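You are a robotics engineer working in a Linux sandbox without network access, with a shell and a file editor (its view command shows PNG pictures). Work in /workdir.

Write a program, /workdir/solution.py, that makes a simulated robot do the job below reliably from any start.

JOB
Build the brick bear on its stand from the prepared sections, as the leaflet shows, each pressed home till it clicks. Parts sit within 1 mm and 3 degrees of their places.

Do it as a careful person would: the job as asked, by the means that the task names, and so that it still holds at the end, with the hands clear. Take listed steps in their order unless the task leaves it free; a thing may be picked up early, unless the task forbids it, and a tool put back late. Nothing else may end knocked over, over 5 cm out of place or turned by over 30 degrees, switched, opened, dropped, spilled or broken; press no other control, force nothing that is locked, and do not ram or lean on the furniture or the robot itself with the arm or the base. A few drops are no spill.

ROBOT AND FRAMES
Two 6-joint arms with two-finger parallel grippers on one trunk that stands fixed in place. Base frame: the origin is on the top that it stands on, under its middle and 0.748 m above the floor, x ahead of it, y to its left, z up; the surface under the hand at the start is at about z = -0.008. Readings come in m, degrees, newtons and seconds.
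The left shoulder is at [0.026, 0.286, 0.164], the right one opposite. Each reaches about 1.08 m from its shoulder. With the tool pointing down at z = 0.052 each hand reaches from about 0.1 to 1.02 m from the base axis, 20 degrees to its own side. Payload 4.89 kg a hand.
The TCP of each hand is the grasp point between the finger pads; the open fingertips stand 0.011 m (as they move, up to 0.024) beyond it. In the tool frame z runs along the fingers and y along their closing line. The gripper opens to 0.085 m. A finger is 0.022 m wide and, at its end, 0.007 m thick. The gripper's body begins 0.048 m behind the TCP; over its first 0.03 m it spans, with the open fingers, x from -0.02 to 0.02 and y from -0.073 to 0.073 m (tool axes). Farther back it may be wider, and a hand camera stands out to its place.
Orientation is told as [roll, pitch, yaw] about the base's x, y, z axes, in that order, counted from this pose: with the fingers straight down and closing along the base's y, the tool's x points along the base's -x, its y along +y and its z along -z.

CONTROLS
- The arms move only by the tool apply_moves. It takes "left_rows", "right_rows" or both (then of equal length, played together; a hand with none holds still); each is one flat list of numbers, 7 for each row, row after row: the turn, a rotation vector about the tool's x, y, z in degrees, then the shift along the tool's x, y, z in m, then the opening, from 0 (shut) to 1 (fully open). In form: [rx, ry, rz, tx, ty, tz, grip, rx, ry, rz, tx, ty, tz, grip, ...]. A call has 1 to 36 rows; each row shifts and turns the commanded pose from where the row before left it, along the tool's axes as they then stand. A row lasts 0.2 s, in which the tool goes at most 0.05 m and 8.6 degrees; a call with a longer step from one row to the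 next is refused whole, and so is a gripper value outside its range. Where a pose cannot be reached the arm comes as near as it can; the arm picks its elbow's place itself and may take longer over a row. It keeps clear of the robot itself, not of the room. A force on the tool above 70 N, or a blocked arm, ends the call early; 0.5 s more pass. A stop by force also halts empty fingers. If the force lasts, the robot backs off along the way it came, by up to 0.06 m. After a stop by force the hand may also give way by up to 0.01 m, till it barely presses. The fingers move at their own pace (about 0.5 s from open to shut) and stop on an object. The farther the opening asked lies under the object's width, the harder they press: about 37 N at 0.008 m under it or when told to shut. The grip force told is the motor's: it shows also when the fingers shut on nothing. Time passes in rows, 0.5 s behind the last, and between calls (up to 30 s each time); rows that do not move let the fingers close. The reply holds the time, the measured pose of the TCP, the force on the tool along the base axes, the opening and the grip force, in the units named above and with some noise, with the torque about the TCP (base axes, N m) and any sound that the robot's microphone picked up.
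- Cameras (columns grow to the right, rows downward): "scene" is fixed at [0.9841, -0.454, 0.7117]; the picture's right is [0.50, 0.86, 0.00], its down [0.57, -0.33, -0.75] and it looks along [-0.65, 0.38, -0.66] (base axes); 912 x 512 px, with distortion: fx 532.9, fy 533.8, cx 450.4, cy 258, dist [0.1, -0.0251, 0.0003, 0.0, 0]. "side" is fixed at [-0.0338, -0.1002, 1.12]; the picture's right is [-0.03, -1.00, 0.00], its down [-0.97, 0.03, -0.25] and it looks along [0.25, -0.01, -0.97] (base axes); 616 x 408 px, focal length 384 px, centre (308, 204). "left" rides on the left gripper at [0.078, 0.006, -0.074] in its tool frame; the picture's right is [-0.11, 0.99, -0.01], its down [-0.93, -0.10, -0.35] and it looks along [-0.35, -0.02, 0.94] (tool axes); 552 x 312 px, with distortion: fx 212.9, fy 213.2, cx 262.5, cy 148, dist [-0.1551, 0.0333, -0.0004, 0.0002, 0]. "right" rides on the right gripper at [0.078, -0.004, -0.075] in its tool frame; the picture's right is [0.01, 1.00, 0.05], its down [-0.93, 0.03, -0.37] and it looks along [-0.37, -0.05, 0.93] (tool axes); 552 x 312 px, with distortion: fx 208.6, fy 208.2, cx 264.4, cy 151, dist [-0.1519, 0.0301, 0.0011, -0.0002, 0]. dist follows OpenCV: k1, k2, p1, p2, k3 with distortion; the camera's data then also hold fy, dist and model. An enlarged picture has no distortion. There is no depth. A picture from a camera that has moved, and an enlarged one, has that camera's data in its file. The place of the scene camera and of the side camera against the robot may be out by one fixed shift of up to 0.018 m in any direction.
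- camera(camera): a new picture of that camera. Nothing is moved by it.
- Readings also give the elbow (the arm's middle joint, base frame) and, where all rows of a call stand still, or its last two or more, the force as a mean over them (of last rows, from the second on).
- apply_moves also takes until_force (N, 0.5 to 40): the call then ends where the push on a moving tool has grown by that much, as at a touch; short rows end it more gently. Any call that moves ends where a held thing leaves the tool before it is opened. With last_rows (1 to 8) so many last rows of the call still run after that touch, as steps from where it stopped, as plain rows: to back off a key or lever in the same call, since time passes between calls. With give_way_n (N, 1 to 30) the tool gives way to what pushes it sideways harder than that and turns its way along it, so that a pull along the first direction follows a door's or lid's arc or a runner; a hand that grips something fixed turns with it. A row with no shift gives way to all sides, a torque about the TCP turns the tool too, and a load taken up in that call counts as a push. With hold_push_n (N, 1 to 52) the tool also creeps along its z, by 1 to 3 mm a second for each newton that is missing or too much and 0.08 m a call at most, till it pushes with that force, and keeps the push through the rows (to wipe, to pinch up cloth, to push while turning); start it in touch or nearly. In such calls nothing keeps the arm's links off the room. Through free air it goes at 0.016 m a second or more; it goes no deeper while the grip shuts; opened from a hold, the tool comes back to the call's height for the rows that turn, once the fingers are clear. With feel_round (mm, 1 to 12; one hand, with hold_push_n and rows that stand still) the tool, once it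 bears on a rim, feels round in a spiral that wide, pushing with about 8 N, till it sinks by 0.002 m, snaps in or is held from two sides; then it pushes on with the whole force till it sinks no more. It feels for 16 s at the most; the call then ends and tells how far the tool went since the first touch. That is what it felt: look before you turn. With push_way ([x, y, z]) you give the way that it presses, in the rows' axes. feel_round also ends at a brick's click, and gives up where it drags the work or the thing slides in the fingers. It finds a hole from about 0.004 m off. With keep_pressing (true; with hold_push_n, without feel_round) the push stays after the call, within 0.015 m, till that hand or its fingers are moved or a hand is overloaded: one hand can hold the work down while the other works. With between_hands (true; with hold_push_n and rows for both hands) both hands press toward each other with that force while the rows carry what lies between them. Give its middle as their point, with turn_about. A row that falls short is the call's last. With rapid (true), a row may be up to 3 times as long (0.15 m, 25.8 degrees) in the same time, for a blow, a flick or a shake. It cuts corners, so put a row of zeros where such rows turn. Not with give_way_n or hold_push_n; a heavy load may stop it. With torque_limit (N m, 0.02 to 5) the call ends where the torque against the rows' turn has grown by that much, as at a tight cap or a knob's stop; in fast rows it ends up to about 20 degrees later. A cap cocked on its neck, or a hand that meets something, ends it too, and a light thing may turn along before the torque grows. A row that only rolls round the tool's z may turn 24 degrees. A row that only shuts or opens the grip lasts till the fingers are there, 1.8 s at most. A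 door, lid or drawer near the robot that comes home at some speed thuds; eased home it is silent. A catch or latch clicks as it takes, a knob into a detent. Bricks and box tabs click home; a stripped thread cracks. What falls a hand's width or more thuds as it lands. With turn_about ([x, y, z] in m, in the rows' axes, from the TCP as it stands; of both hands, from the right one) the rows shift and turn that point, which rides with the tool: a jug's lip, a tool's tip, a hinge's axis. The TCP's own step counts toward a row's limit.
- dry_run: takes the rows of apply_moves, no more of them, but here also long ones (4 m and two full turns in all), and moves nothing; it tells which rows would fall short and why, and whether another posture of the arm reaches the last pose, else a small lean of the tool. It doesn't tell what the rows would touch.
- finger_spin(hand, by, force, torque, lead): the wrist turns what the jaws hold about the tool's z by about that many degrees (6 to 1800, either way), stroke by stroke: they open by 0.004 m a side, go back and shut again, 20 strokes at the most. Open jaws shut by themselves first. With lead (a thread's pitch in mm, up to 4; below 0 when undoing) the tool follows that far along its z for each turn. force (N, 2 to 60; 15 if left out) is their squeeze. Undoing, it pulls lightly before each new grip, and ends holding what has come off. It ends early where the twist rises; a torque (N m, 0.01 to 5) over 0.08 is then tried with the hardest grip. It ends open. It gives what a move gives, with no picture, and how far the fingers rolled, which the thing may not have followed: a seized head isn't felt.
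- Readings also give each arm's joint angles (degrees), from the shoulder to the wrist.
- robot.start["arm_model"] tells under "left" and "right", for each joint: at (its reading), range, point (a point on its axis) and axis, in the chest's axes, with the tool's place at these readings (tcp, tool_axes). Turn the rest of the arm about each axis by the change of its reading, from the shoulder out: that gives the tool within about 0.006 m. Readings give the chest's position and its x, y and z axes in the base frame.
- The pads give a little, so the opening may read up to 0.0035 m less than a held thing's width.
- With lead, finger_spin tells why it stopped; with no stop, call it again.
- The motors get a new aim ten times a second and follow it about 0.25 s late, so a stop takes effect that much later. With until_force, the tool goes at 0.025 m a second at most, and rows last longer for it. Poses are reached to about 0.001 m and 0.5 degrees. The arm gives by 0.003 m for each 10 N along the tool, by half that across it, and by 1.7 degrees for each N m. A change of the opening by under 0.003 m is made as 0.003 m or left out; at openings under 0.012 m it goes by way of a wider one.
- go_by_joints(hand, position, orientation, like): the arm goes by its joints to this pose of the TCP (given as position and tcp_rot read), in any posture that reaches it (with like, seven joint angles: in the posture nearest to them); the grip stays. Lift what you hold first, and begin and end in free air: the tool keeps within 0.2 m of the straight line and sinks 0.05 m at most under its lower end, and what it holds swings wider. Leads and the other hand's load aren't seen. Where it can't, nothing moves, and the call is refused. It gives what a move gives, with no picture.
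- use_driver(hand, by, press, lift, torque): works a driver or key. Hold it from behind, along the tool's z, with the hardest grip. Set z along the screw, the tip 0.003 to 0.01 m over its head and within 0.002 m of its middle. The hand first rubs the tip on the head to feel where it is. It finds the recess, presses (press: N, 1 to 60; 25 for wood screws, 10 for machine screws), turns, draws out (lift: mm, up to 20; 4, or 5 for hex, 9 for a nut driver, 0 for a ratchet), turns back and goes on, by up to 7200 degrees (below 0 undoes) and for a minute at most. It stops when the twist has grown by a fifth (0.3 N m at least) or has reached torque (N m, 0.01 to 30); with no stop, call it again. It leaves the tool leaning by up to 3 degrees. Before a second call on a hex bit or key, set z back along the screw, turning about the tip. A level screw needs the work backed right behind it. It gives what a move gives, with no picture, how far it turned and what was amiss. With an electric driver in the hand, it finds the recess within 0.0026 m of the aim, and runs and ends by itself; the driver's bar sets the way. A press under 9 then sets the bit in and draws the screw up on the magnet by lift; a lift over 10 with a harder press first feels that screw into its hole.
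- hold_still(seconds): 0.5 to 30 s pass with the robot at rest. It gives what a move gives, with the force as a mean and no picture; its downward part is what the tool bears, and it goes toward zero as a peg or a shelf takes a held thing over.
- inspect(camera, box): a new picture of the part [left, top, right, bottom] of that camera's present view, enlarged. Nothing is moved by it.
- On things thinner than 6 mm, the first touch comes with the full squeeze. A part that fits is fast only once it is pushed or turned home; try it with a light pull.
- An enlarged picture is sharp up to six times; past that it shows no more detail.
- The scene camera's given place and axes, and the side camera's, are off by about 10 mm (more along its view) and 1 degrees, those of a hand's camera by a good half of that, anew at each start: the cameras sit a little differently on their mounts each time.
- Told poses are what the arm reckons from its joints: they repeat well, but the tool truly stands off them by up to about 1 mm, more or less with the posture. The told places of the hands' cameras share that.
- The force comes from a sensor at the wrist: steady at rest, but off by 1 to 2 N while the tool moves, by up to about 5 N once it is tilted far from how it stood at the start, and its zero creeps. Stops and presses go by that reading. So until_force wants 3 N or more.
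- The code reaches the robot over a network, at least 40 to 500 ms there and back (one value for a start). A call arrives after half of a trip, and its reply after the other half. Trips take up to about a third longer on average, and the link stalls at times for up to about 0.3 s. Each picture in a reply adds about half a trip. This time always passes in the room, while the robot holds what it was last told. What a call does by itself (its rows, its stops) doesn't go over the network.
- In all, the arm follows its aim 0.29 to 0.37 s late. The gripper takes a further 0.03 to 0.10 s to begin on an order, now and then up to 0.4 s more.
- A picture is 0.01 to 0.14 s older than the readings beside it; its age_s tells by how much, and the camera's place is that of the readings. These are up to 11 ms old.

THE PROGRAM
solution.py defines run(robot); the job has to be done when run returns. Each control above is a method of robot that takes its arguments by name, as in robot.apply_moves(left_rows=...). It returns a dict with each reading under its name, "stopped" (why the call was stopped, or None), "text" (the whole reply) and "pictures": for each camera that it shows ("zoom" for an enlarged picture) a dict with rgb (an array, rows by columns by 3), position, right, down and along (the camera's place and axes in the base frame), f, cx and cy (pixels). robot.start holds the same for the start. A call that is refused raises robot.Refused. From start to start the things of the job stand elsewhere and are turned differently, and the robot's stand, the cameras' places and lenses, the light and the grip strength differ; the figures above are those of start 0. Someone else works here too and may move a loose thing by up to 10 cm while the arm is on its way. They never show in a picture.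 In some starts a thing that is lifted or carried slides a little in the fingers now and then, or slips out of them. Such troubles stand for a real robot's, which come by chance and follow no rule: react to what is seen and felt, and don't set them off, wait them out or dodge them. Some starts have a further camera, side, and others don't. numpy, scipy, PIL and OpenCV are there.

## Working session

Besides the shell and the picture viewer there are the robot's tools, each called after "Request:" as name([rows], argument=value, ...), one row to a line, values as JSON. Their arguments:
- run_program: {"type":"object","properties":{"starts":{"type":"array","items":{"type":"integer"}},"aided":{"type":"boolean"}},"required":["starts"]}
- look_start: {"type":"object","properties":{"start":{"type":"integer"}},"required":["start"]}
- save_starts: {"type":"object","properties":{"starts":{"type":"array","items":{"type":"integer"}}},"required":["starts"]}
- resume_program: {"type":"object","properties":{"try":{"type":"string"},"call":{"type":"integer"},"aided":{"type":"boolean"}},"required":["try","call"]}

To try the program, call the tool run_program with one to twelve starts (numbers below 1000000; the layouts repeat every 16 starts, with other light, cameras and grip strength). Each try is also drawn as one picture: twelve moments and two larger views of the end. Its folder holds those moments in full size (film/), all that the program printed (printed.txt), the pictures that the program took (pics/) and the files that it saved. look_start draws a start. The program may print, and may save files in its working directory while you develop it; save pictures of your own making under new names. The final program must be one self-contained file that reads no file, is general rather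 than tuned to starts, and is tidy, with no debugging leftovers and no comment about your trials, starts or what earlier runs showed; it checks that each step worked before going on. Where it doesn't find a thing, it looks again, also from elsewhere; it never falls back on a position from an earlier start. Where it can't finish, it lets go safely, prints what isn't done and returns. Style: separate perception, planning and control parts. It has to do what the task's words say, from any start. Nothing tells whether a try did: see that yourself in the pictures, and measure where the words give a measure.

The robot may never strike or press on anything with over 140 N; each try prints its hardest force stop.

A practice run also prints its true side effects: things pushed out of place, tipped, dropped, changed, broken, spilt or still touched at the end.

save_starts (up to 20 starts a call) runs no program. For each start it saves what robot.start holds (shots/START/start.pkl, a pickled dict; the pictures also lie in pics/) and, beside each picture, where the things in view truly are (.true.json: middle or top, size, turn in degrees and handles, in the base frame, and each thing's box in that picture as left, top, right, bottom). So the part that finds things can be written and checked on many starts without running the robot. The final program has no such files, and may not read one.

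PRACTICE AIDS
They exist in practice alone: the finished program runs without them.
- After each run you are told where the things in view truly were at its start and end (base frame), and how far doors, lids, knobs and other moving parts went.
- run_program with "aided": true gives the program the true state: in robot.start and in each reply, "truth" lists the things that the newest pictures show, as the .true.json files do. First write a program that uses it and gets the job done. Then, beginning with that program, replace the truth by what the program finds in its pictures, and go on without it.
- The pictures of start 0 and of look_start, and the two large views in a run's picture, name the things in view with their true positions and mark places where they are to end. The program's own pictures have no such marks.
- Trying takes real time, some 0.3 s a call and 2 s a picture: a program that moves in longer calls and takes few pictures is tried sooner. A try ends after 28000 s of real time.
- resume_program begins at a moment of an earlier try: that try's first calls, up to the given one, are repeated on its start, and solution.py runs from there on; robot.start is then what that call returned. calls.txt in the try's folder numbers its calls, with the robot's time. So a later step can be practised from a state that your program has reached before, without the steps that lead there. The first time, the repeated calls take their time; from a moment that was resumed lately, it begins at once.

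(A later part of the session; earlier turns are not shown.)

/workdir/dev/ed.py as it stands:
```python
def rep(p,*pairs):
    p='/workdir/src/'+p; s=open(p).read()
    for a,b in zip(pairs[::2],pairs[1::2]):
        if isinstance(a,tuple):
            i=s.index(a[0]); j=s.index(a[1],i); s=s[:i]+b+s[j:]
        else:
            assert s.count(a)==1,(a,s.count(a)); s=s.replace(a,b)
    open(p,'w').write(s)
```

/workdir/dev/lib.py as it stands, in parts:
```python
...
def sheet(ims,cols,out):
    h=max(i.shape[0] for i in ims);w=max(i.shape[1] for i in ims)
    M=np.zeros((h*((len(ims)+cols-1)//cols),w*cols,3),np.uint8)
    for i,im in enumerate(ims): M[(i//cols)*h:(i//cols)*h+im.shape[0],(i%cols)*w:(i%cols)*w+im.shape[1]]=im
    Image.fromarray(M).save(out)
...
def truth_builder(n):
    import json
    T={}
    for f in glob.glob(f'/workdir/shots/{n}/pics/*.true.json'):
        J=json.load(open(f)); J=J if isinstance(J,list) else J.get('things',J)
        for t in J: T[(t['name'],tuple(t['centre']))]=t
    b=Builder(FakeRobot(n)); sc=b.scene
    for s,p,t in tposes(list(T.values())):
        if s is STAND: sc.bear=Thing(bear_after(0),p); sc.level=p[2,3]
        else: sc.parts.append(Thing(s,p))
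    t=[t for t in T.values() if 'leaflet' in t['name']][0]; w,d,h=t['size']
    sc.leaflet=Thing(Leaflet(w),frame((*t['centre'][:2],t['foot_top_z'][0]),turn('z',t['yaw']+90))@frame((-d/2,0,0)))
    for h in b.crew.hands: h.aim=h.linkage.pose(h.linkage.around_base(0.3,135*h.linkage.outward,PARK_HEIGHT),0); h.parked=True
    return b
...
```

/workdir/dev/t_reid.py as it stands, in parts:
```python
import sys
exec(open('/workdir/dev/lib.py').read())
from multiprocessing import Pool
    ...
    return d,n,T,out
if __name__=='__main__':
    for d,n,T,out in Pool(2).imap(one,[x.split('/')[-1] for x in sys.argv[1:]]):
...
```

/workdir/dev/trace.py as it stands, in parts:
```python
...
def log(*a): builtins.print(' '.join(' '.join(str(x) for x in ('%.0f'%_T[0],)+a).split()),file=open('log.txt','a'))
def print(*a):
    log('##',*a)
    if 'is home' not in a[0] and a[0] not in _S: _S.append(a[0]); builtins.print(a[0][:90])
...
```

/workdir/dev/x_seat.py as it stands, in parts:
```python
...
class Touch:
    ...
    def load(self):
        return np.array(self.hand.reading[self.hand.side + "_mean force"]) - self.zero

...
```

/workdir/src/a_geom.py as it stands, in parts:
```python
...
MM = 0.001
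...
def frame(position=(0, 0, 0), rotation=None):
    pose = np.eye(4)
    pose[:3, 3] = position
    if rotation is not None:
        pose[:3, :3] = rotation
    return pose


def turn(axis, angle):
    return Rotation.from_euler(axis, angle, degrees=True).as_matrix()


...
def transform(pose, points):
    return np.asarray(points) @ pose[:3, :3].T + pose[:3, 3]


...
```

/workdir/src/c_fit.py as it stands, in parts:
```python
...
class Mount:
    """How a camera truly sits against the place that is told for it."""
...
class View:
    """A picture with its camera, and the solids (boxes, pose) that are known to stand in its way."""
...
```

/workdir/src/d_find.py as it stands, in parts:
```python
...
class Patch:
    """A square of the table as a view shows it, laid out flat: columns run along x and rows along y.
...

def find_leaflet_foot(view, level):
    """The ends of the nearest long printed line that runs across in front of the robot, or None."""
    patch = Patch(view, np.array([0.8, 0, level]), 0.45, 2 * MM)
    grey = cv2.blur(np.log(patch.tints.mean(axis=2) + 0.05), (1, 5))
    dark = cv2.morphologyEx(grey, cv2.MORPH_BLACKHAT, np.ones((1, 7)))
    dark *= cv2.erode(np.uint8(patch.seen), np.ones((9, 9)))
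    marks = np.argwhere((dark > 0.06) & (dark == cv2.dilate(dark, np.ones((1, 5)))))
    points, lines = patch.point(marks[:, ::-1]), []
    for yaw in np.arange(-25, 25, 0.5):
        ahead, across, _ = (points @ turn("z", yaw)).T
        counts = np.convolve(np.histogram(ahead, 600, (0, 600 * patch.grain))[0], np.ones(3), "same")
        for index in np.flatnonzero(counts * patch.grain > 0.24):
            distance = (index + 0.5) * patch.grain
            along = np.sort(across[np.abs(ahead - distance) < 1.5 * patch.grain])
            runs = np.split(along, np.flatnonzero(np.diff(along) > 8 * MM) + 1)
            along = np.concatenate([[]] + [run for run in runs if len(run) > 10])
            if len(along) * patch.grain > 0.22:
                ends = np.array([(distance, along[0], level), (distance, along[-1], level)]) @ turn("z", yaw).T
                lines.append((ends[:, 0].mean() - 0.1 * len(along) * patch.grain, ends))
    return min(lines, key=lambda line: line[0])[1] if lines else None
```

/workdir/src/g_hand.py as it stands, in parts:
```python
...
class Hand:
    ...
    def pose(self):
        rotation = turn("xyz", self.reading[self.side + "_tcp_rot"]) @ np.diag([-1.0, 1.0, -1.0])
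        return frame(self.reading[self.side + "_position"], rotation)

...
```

```bash
cd /workdir; cat > dev/t_leaf.py <<'E'
exec(open('/workdir/dev/lib.py').read())
import json,re
def leaf_views(d):
    for f in sorted(glob.glob(f'{d}/pics/*_left.json')+glob.glob(f'{d}/pics/*_right.json'),key=lambda f:int(os.path.basename(f).split('_')[0])):
        if os.path.basename(f).startswith('000'): continue
        J=json.load(open(f)); J['rgb']=np.array(Image.open(f[:-4]+'png').convert('RGB'))
        v=View(J,Mount())
        if v.pose[0,2]>0.2 and v.pose[2,3]>0.36: yield f,v
TL={}
def truth_leaf(n):
    n%=16
    if n not in TL:
        for f in glob.glob(f'/workdir/shots/{n}/pics/*.true.json'):
            J=json.load(open(f)); J=J if isinstance(J,list) else J.get('things',J)
            for t in J:
                if 'leaflet' in t['name']: TL[n]=t
    t=TL[n]; w,d,h=t['size']
    T=frame((*t['centre'][:2],0),turn('z',t['yaw']+90))@frame((-d/2,0,0))
    return transform(T,np.array([(0,-w/2,0),(0,w/2,0)]))
if __name__=='__main__':
    seen=set(); E=[]
    for d in sorted(glob.glob('/workdir/runs/0[234]*')):
        n=int(d.split('start')[1])
        if n in seen or int(os.path.basename(d)[:3])<25: continue
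        for f,v in leaf_views(d):
            seen.add(n)
            e=find_leaflet_foot(v,0.0); t=truth_leaf(n)
            print(f[14:-5].replace('/pics/',' '),np.round(v.pose[:2,3],2),None if e is None else (np.round((e-t)[:,:2].ravel()*1000).astype(int),round(np.linalg.norm(e[1]-e[0]),2)))
            if len(sys.argv)<2: break
E
python3 dev/t_leaf.py; cat > /tmp/t2.py <<'E'
__name__='x'
exec(open('/workdir/dev/t_leaf.py').read())
ims=[]
for d in ('039_start5011','039_start30003'):
    f,v=next(leaf_views('/workdir/runs/'+d))
    patch = Patch(v, np.array([0.8, 0, 0]), 0.45, 2 * MM)
    grey = cv2.blur(np.log(patch.tints.mean(axis=2) + 0.05), (1, 5))
    dark = cv2.morphologyEx(grey, cv2.MORPH_BLACKHAT, np.ones((1, 7)))
    dark *= cv2.erode(np.uint8(patch.seen), np.ones((9, 9)))
    m=(dark > 0.06) & (dark == cv2.dilate(dark, np.ones((1, 5))))
    a=np.uint8(np.clip(patch.tints*150,0,255)); b=a.copy(); b[m]=(255,0,255)
    ims+=[(v.rgb*255).astype(np.uint8),a,b]
sheet(ims,3,'/tmp/r.png')
for n in range(16): truth_leaf(n); print(n,TL[n]['size'],TL[n]['yaw'],np.round(truth_leaf(n).mean(axis=0),3))
E
python3 /tmp/t2.py
```

```text
025_start0 008_left [0.34 0.16] (array([  2,   2,  -1, -11]), np.float64(0.39))
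025_start11 010_left [0.34 0.15] (array([-16,   4, -11,  -4]), np.float64(0.41))
025_start4 009_left [0.34 0.15] (array([ -7,  14,  -7, -11]), np.float64(0.41))
025_start7 010_left [0.34 0.15] (array([  1, -11,   5,  -1]), np.float64(0.42))
027_start10 009_left [0.34 0.16] (array([ 1,  2,  4, -4]), np.float64(0.42))
027_start12 010_left [0.34 0.15] (array([-1, -8,  3, -1]), np.float64(0.45))
027_start13 009_left [0.34 0.15] (array([  1, -10,   1, -11]), np.float64(0.39))
027_start15 009_left [0.34 0.16] (array([-3, -3, -6,  2]), np.float64(0.41))
027_start3 008_left [0.34 0.16] (array([ -6,  -2,  -6, -13]), np.float64(0.39))
027_start8 009_left [0.34 0.15] (array([ -4,   9, -11,   4]), np.float64(0.44))
028_start6 010_left [0.34 0.15] (array([ -9,  10, -12,   2]), np.float64(0.41))
028_start9 011_left [0.34 0.15] (array([-2, -3,  2, -3]), np.float64(0.43))
029_start17 010_left [0.34 0.15] (array([-6, -1, -7, -9]), np.float64(0.42))
029_start18 011_left [0.34 0.15] (array([ 0, 16,  8,  2]), np.float64(0.38))
029_start21 011_left [0.34 0.15] (array([-3, -7, -7, -1]), np.float64(0.44))
029_start24 010_left [0.34 0.16] (array([ -4, -25,   0, -12]), np.float64(0.46))
029_start26 010_left [0.34 0.15] (array([ -9,   0, -13,  -8]), np.float64(0.42))
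029_start28 010_left [0.33 0.14] (array([-1,  0, -1,  3]), np.float64(0.45))
029_start29 009_left [0.34 0.15] (array([ -1,   7,   1, -13]), np.float64(0.37))
029_start30 010_left [0.34 0.14] (array([ -8, -10, -13, -18]), np.float64(0.44))
029_start31 010_left [0.34 0.16] (array([-3,  4, -3, -7]), np.float64(0.4))
029_start71 011_left [0.35 0.15] (array([-17, -19, -13,  -1]), np.float64(0.43))
030_start1 011_left [0.34 0.15] (array([ -8,   1, -10, -35]), np.float64(0.39))
030_start2 011_left [0.34 0.15] (array([ -2,  -2,  -1, -15]), np.float64(0.38))
030_start5 011_left [0.34 0.15] (array([-3,  3, -7,  3]), np.float64(0.43))
035_start100 009_left [0.33 0.15] (array([ -8,  -6, -12,  -3]), np.float64(0.44))
035_start101 010_left [0.34 0.15] (array([-9,  3, -9,  1]), np.float64(0.43))
035_start102 009_left [0.34 0.15] (array([-7, -7, -7, -2]), np.float64(0.42))
035_start103 010_left [0.34 0.15] (array([ -4, -33,   4, -25]), np.float64(0.42))
035_start104 009_left [0.35 0.15] (array([-18,  37, -18,  10]), np.float64(0.42))
035_start105 010_left [0.34 0.16] (array([ 0,  3,  3, -9]), np.float64(0.42))
035_start106 009_left [0.34 0.16] (array([ 4,  4, -4, -4]), np.float64(0.42))
035_start107 010_left [0.34 0.15] (array([-4,  4,  0,  6]), np.float64(0.42))
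035_start96 008_left [0.34 0.16] (array([-3, 12, -4, -5]), np.float64(0.38))
035_start97 010_left [0.34 0.15] (array([-6,  9, -6, -1]), np.float64(0.42))
035_start98 010_left [0.34 0.15] (array([ -7,  14,  -2, -10]), np.float64(0.37))
035_start99 010_left [0.34 0.15] (array([-8,  8, -8, -3]), np.float64(0.39))
036_start14 010_left [0.34 0.15] (array([-17,   8, -18, -14]), np.float64(0.42))
039_start10000 011_left [0.34 0.15] (array([-5, 18, -9,  1]), np.float64(0.38))
039_start1004 012_left [0.34 0.15] (array([ -9, -11,  -6, -21]), np.float64(0.43))
039_start20013 011_left [0.33 0.15] (array([-11,  -5, -14,  -5]), np.float64(0.39))
039_start2013 011_left [0.34 0.14] (array([-6, -4, -2, -9]), np.float64(0.39))
039_start30003 012_left [0.34 0.15] (array([-12,  16, -12,   1]), np.float64(0.39))
039_start3006 013_left [0.34 0.15] (array([-11,  -2, -12, -12]), np.float64(0.44))
039_start4015 012_left [0.34 0.15] (array([ 3, -3,  0,  2]), np.float64(0.41))
039_start5011 013_left [0.33 0.16] (array([  56,  -34, -127,  194]), np.float64(0.66))
039_start6008 012_left [0.34 0.15] (array([-11,  -1, -11,  -6]), np.float64(0.44))
039_start7001 013_left [0.34 0.15] (array([-7, -3, -7, -3]), np.float64(0.43))
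039_start8011 013_left [0.34 0.15] (array([ -4, -14,  -1,  -2]), np.float64(0.43))
039_start9012 012_left [0.34 0.14] (array([ 1, -6,  1, -1]), np.float64(0.44))
0 [0.401, 0.184, 0.253] -92.0 [ 0.48 -0.02  0.  ]
1 [0.426, 0.195, 0.269] -93.0 [ 0.51 -0.03  0.  ]
2 [0.392, 0.18, 0.248] -85.0 [ 0.57 -0.04  0.  ]
3 [0.405, 0.186, 0.256] -91.0 [ 0.55 -0.12  0.  ]
4 [0.437, 0.201, 0.276] -89.0 [ 0.52 -0.04  0.  ]
5 [0.434, 0.199, 0.274] -93.0 [ 0.53 -0.02  0.  ]
6 [0.417, 0.191, 0.263] -90.0 [0.55 0.1  0.  ]
7 [0.409, 0.188, 0.259] -93.0 [ 0.56 -0.01  0.  ]
8 [0.443, 0.203, 0.28] -89.0 [ 0.58 -0.12  0.  ]
9 [0.429, 0.197, 0.271] -94.0 [0.56 0.04 0.  ]
10 [0.424, 0.194, 0.268] -96.0 [0.54 0.12 0.  ]
11 [0.421, 0.193, 0.266] -86.0 [0.52 0.06 0.  ]
12 [0.444, 0.204, 0.281] -93.0 [0.54 0.06 0.  ]
13 [0.39, 0.179, 0.247] -84.0 [0.48 0.08 0.  ]
14 [0.447, 0.205, 0.282] -93.0 [0.53 0.1  0.  ]
15 [0.407, 0.187, 0.257] -90.0 [ 0.5  -0.12  0.  ]
```

View /tmp/r.png

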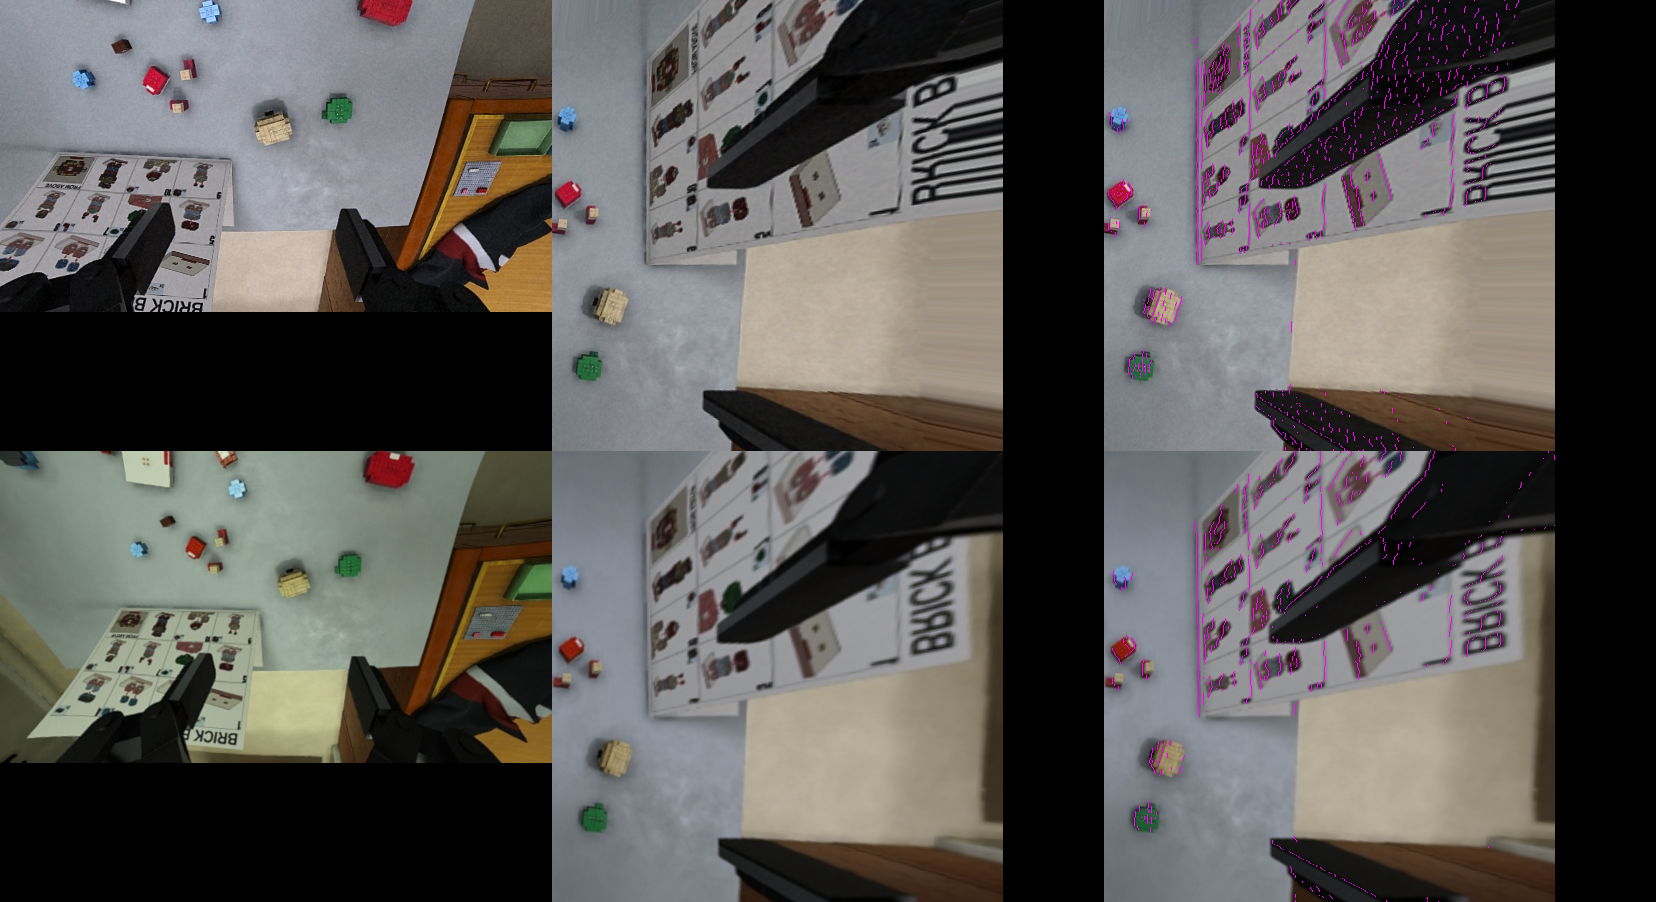

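```bash
cd /workdir; cat > /tmp/e.py <<'E'
exec(open('/workdir/dev/ed.py').read())
rep('d_find.py','''            runs = np.split(along, np.flatnonzero(np.diff(along) > 8 * MM) + 1)
            along = np.concatenate([[]] + [run for run in runs if len(run) > 10])
            if len(along) * patch.grain > 0.22:
''','''            along = np.concatenate([[]] + [run for run in stretches(along, 8 * MM) if len(run) > 10])
            along = max(stretches(along, 0.07), key=len)
            if len(along) * patch.grain > 0.22 and np.diff(along).mean() < 1.4 * patch.grain:
''','''def find_leaflet_foot(view, level):
    """The ends of the nearest long printed line that runs across in front of the robot, or None."""
''','''def stretches(values, most_apart):
    return np.split(values, np.flatnonzero(np.diff(values) > most_apart) + 1)


def find_leaflet_foot(view, level):
    """The ends of the nearest long and hardly broken line that runs across in front of the robot, or None."""
''')
E
python3 /tmp/e.py; python3 dev/t_leaf.py all | sed 's/np.float64//; s/array//' | cut -c1-90
```

```text
025_start0 008_left [0.34 0.16] (([  2,   2,  -1, -11]), (0.39))
025_start11 010_left [0.34 0.15] (([-16,   4, -11,  -4]), (0.41))
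025_start4 009_left [0.34 0.15] (([ -7,  14,  -7, -11]), (0.41))
025_start7 010_left [0.34 0.15] (([  1, -11,   5,  -1]), (0.42))
027_start10 009_left [0.34 0.16] (([ 1,  2,  4, -4]), (0.42))
027_start12 010_left [0.34 0.15] (([-1, -8,  3, -1]), (0.45))
027_start13 009_left [0.34 0.15] (([  1, -10,   1, -11]), (0.39))
027_start15 009_left [0.34 0.16] (([-3, -3, -6,  2]), (0.41))
027_start3 008_left [0.34 0.16] (([ -6,  -2,  -6, -13]), (0.39))
027_start8 009_left [0.34 0.15] (([ -4,   9, -11,   4]), (0.44))
028_start6 010_left [0.34 0.15] (([ -9,  10, -12,   2]), (0.41))
028_start9 011_left [0.34 0.15] (([-2, -3,  2, -3]), (0.43))
029_start17 010_left [0.34 0.15] (([-6, -1, -7, -9]), (0.42))
029_start17 044_right [ 0.34 -0.15] (([-2,  1, -6,  7]), (0.43))
029_start18 011_left [0.34 0.15] (([ 0, 16,  8,  2]), (0.38))
029_start21 011_left [0.34 0.15] (([-3, -7, -7, -1]), (0.44))
029_start24 010_left [0.34 0.16] (([ -4, -25,   0, -12]), (0.46))
029_start26 010_left [0.34 0.15] (([ -9,   0, -13,  -8]), (0.42))
029_start28 010_left [0.33 0.14] (([-1,  0, -1,  3]), (0.45))
029_start29 009_left [0.34 0.15] (([ -1,   7,   1, -13]), (0.37))
029_start30 010_left [0.34 0.14] (([ -8, -10, -13, -18]), (0.44))
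029_start31 010_left [0.34 0.16] (([-3,  4, -3, -7]), (0.4))
029_start31 047_right [ 0.34 -0.15] (([ -6, -53,   2,  -8]), (0.45))
029_start71 011_left [0.35 0.15] (([-17, -19, -13,  -1]), (0.43))
029_start71 044_right [ 0.35 -0.15] (([ -7, -19,  -3,  -7]), (0.42))
030_start1 011_left [0.34 0.15] (([ -8,   1, -10, -35]), (0.39))
030_start1 045_right [ 0.34 -0.14] (([ -2,  -3,   1, -11]), (0.42))
030_start2 011_left [0.34 0.15] (([ -2,  -2,  -1, -15]), (0.38))
030_start2 308_right [ 0.34 -0.15] (([-3, -4, -4, -1]), (0.4))
030_start2 351_right [ 0.34 -0.15] (([-3, -4, -4, -1]), (0.4))
030_start2 393_right [ 0.34 -0.15] (([-3, -4, -3, -7]), (0.39))
030_start2 436_right [ 0.34 -0.15] (([-3, -4, -4, -1]), (0.4))
030_start2 478_right [ 0.34 -0.15] (([-4, -2, -3, -7]), (0.39))
030_start2 520_right [ 0.34 -0.15] (([-3, -4, -4, -3]), (0.39))
030_start2 561_right [ 0.34 -0.15] (([-3, -4, -4, -3]), (0.39))
030_start2 603_right [ 0.34 -0.15] (([-3, -4, -4, -1]), (0.4))
030_start5 011_left [0.34 0.15] (([-3,  3, -7,  3]), (0.43))
030_start5 242_left [0.34 0.15] (([-3,  5, -7, -1]), (0.43))
030_start5 288_left [0.34 0.15] (([-3,  5, -7, -3]), (0.43))
030_start5 337_left [0.34 0.15] (([-3,  3, -7, -5]), (0.43))
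035_start100 009_left [0.33 0.15] (([ -8,  -6, -12,  -3]), (0.44))
035_start101 010_left [0.34 0.15] (([-9,  3, -9,  1]), (0.43))
035_start102 009_left [0.34 0.15] (([-7, -7, -7, -2]), (0.42))
035_start103 010_left [0.34 0.15] (([ -4, -33,   4, -25]), (0.42))
035_start104 009_left [0.35 0.15] (([-18,  37, -18,  10]), (0.42))
035_start104 205_right [ 0.3  -0.32] (([ -1,  -1,  -1, -10]), (0.43))
035_start105 010_left [0.34 0.16] (([ 0,  3,  3, -9]), (0.42))
035_start106 009_left [0.34 0.16] (([ 4,  4, -4, -4]), (0.42))
035_start106 047_right [ 0.34 -0.14] (([-2, -6, -2, -6]), (0.42))
035_start107 010_left [0.34 0.15] (([-4,  4,  0,  6]), (0.42))
035_start107 045_right [ 0.34 -0.15] (([-2,  2, -2,  4]), (0.42))
035_start96 008_left [0.34 0.16] (([-3, 12, -4, -5]), (0.38))
035_start97 010_left [0.34 0.15] (([-6,  9, -6, -1]), (0.42))
035_start97 045_right [ 0.34 -0.16] (([-3, -5, -3, -9]), (0.42))
035_start97 055_right [0.34 0.12] (([-6,  1, -3, -1]), (0.42))
035_start98 010_left [0.34 0.15] (([ -7,  14,  -2, -10]), (0.37))
035_start99 010_left [0.34 0.15] (([-8,  8, -8, -3]), (0.39))
035_start99 045_right [ 0.34 -0.15] (([-5,  8, -9, -9]), (0.39))
036_start14 010_left [0.34 0.15] (([-17,   8, -18, -14]), (0.42))
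039_start10000 011_left [0.34 0.15] (([-5, 18, -9,  1]), (0.38))
039_start1004 012_left [0.34 0.15] (([ -9, -11,  -6, -21]), (0.43))
039_start20013 011_left [0.33 0.15] (([-11,  -5, -14,  -5]), (0.39))
039_start2013 011_left [0.34 0.14] (([-6, -4, -2, -9]), (0.39))
039_start30003 012_left [0.34 0.15] (([-12,  16, -12,   1]), (0.39))
039_start3006 013_left [0.34 0.15] (([-11,  -2, -12, -12]), (0.44))
039_start4015 012_left [0.34 0.15] (([ 3, -3,  0,  2]), (0.41))
039_start5011 013_left [0.33 0.16] (([ -8,   0, -16,  -1]), (0.4))
039_start5011 047_right [ 0.34 -0.15] (([-8, -4, -8, -7]), (0.4))
039_start5011 060_right [0.34 0.12] (([-10,  -6, -10,  -3]), (0.41))
039_start5011 088_right [ 0.4 -0.4] (([ -6,  -2,  -6, -13]), (0.39))
039_start5011 097_left [ 0.33 -0.11] (([-10,  -2, -20,  -7]), (0.4))
039_start6008 012_left [0.34 0.15] (([-11,  -1, -11,  -6]), (0.44))
039_start6008 044_right [ 0.34 -0.15] (([ -2,  -7,  -6, -22]), (0.43))
039_start7001 013_left [0.34 0.15] (([-7, -3, -7, -3]), (0.43))
039_start8011 013_left [0.34 0.15] (([ -4, -14,  -1,  -2]), (0.43))
039_start8011 051_right [ 0.34 -0.14] (([-9,  6, -1, -6]), (0.41))
039_start9012 012_left [0.34 0.14] (([ 1, -6,  1, -1]), (0.44))
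```

```bash
cd /workdir; cat > /tmp/t3.py <<'E'
__name__='x'
exec(open('/workdir/dev/t_leaf.py').read())
rng=np.random.default_rng(0)
AUG={'blur':lambda a:cv2.GaussianBlur(a,(0,0),0.7),'noise':lambda a:a+rng.normal(0,5/255,a.shape).astype(np.float32),
 'sharp':lambda a:a+0.8*(a-cv2.GaussianBlur(a,(0,0),1.0)),'dim':lambda a:a*0.6+rng.normal(0,3/255,a.shape).astype(np.float32)}
seen=set(); cnt={k:[0,0,0] for k in AUG}
for d in sorted(glob.glob('/workdir/runs/0[234]*')):
    n=int(d.split('start')[1])
    if n in seen or int(os.path.basename(d)[:3])<25: continue
    for f,v in leaf_views(d):
        seen.add(n); t=truth_leaf(n); J=json.load(open(f)); a=np.array(Image.open(f[:-4]+'png').convert('RGB')).astype(np.float32)/255
        for k,fn in AUG.items():
            J['rgb']=np.uint8(np.clip(fn(a),0,1)*255); e=find_leaflet_foot(View(J,Mount()),0.0)
            bad=e is not None and (np.abs(e-t)[:,0].max()>.025 or np.abs(e-t)[:,1].max()>.05)
            cnt[k][0 if e is not None and not bad else 1 if e is None else 2]+=1
            if bad: print(k,f[14:28],np.round((e-t)[:,:2].ravel()*1000).astype(int))
        break
print(cnt)
E
python3 /tmp/t3.py
```

```text
sharp 027_start15/pi [-3 -7 -7 65]
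dim 027_start15/pi [ 0 -2 -8 63]
sharp 039_start4015/ [ 3 -5 -1 52]
noise 039_start5011/ [-10 -50 -13  -1]
{'blur': [50, 0, 0], 'noise': [49, 0, 1], 'sharp': [48, 0, 2], 'dim': [49, 0, 1]}
```

```bash
cd /workdir; grep -an "Setback" runs/039_*/log.txt | grep -v 5011 | cut -c1-130; grep -a -B12 -A22 "did not close well on the scarf" runs/039_start10000/log.txt | cut -c1-130
```

```text
runs/039_start10000/log.txt:69:265 ## Setback: the fingers did not close well on the scarf.
runs/039_start1004/log.txt:400:991 ## Setback: the arm slid in the fingers.
runs/039_start1004/log.txt:572:1397 ## Setback: the right arm was stopped: stopped in row 5 (right hand): the held thing left the 
runs/039_start20013/log.txt:61:194 ## Setback: the head is not where it was.
runs/039_start20013/log.txt:390:924 ## Setback: the right arm was stopped: stopped in row 14 (right hand): the held thing left the
runs/039_start30003/log.txt:464:1111 ## Setback: the head slid in the fingers.
runs/039_start30003/log.txt:622:1445 ## Setback: the left arm was stopped: stopped in row 1 (left hand): the held thing left the t
runs/039_start30003/log.txt:638:1516 ## Setback: the hat slid in the fingers.
runs/039_start6008/log.txt:316:798 ## Setback: the scarf slid in the fingers.
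runs/039_start6008/log.txt:452:1094 ## Setback: the head slid in the fingers.
runs/039_start8011/log.txt:95:332 ## Setback: the boot slid in the fingers.
runs/039_start8011/log.txt:308:782 ## Setback: the right arm was stopped: stopped in row 8 (right hand): the held thing left the t
runs/039_start8011/log.txt:377:922 ## Setback: the scarf slid in the fingers.
runs/039_start8011/log.txt:600:1385 ## Setback: the right arm was stopped: stopped in row 5 (right hand): the held thing left the 
runs/039_start9012/log.txt:462:1162 ## Setback: the fingers did not close well on the head.
runs/039_start9012/log.txt:470:1176 ## Setback: the head is not where it was.
182 dry l 35 row 35: the arm would meet the robot's body; short b
182 part hat ([72.4, -261.4, -8.2], 54.8, 0.0)
182 part leg ([99.3, -0.8, -8.2], 30.3, 0.0) AWKWARD
182 part arm ([156.4, -190.4, -8.2], -94.5, 0.0)
182 PICK left leg ([255.5, -295.7, -8.1], 42.5, 0.0) roll 17 lean 0 0
224 id 26 [259.0, -300.0] 1 0 ('leg', ([256.3, -297.6, -8.2], 42.3, 0.0), '0.88 3.31')
234 inhand 27 [-0.15 0.47 0.05 -0. 0. -0.28]
234 putplan (([299.9, 130.3, 22.7], 90.0), 0, 0)
247 ! left row 18 the force on the tool cha None [ 0.1 -0.7 0.7] [299.8, 129.9, 22.6]
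250 PUT left ([299.9, 119.6, -8.1], 179.5, 0.0)
250 PICK left scarf ([187.1, -331.0, -8.1], -162.0, 0.0) roll -2 lean 18 0
256 id 28 [188.0, -332.0] 1 0 ('scarf', ([187.3, -331.8, -8.8], -162.1, 0.0), '0.85 3.22')
265 ## Setback: the fingers did not close well on the scarf.
266 park left
285 part scarf ([187.3, -331.8, -8.8], -162.1, 0.0) AWKWARD
285 dry r 25 row 25: the arm would meet the robot's body; short b
285 dry r 25 row 25: the arm would meet the robot's body; short b
285 dry r 26 row 26: the arm would meet the robot's body; short b
285 dry r 25 row 25: the arm would meet the robot's body; short b
285 dry r 25 row 25: the arm would meet the robot's body; short b
285 dry r 26 row 22: the arm would meet the other arm; short by 0
285 part boot ([147.0, 268.8, -8.1], -129.3, 0.0) AWKWARD
285 part leg ([99.3, -0.8, -8.1], 30.3, 0.0) AWKWARD
285 part leg ([299.9, 119.6, -8.1], 179.5, 0.0)
285 dry l 26 row 26: the arm would meet the robot's body; short b
285 dry l 27 row 27: the arm would meet the robot's body; short b
285 dry l 27 row 23: the arm would meet the other arm; short by 0
285 PICK left scarf ([187.3, -331.8, -8.8], -162.1, 0.0) roll 74 lean 35 0
316 id 29 [186.0, -328.0] 1 1 ('scarf', ([187.4, -331.8, -8.6], -162.0, 0.0), '0.84 3.26')
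316 socket 0.08 180
328 inhand 30 [ 0.13 -0.15 0.32 -0.08 0. 0.12]
328 putplan (([195.9, 127.6, 18.4], 90.0), 35, 0)
342 ! left row 16 the force on the tool cha None [0.1 0.2 3. ] [195.7, 128.2, 18.4]
345 PUT left ([195.8, 140.5, -8.1], 90.3, 0.0)
345 park left
```

```bash
cd /workdir; cat dev/final.py; python3 dev/final.py; mkdir -p bak/src040; cp src/*.py bak/src040/; head -30 solution.py; wc solution.py; grep -n "open(\|pickle\|print(\|trial\|start [0-9]\|import " solution.py; python3 -c "import solution"
```

```text
import glob,ast,re,collections
s='\n\n\n'.join(open(f).read().strip('\n') for f in sorted(glob.glob('/workdir/src/*.py')))+'\n'
open('/workdir/solution.py','w').write(s)
t=ast.parse(s); words=collections.Counter(re.findall(r'\w+',s))
names={n.name for n in ast.walk(t) if isinstance(n,(ast.FunctionDef,ast.ClassDef))}|{n.id for n in ast.walk(t) if isinstance(n,ast.Name) and isinstance(n.ctx,ast.Store)}|{n.attr for n in ast.walk(t) if isinstance(n,ast.Attribute) and isinstance(n.ctx,ast.Store)}
print('once:',[n for n in names if words[n]<2])
for f in ast.walk(t):
    if isinstance(f,ast.FunctionDef):
        st={n.id for n in ast.walk(f) if isinstance(n,ast.Name) and isinstance(n.ctx,ast.Store)}|{a.arg for a in f.args.args}
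        ld={n.id for n in ast.walk(f) if isinstance(n,ast.Name) and isinstance(n.ctx,ast.Load)}
        if st-ld-{'_','self'}: print('unused in',f.name,st-ld-{'_','self'})
print(len(s.splitlines()),'lines, longest',max(map(len,s.splitlines())))
print(*[l.strip() for l in s.splitlines() if '#' in l and '====' not in l],sep='\n')
once: []
2208 lines, longest 120
# Geometry
# The bear, as the leaflet shows it
COLOURS = ".wrbgtnkop"  # none, white, red, blue, green, tan, brown, black, orange, pink
# Turns after which a shape looks much the same, though it would then stand the wrong way round.
# The sections that look much the same upside down, with the size in studs of the socket in their underside.
# Perception: pictures, and the fit of a shape's edges to them
# Perception: finding things on the table
# The bricks' colours as shares of the grey table's red, green and blue, in the order of COLOURS.
# Planning: the arm's build and its ways
# Planning: what stands where, grasps and routes
LEANS = (0, 18, -18, 35, -35, 55)  # about the closing line; the camera allows less on its side
# Grasps from above: the turn of the closing line from the shape's y, the middle, the fingertips' height, the width.
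# Where shut fingers press on a section if not on the studs in its middle: over the joint, where it overhangs.
# Control: one hand
# Control: moving about and looking
# Where the left hand looks over the table from, as x, y and the side its camera is on; the right mirrors them.
# The views that gauge a hand's camera: the wrist's roll, the height, and how far the hand stands to one side.
# Control: building
"""Builds the brick bear on its stand with two arms and their hand cameras.

The file has five parts: geometry, the model of the bear, perception, planning and control.
Lengths are in metres, angles in degrees, and poses are 4 x 4 matrices in the base frame.
"""
import itertools
from contextlib import suppress
from dataclasses import dataclass
from functools import cached_property, lru_cache

import cv2
import numpy as np
from scipy.spatial import ConvexHull
from scipy.spatial.transform import Rotation

MM = 0.001
DOWN = np.array([0, 0, -1.0])
NEIGHBOURS = np.array([way for way in itertools.product((-1, 0, 1), repeat=3) if any(way)])


# ======================================================================================
# Geometry
# ======================================================================================

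def frame(position=(0, 0, 0), rotation=None):
    pose = np.eye(4)
    pose[:3, 3] = position
    if rotation is not None:
        pose[:3, :3] = rotation
    return pose
  2208  12760 109064 solution.py
6:import itertools
7:from contextlib import suppress
8:from dataclasses import dataclass
9:from functools import cached_property, lru_cache
11:import cv2
12:import numpy as np
13:from scipy.spatial import ConvexHull
14:from scipy.spatial.transform import Rotation
2179:                print(f"Setback: {setback}.")
2191:            print(f"The {step.name} is home.")
2204:            print(f"Giving up: {setback}.")
2208:    print(f"Not done: {', '.join(missing)}." if missing else "The bear is built.")
```

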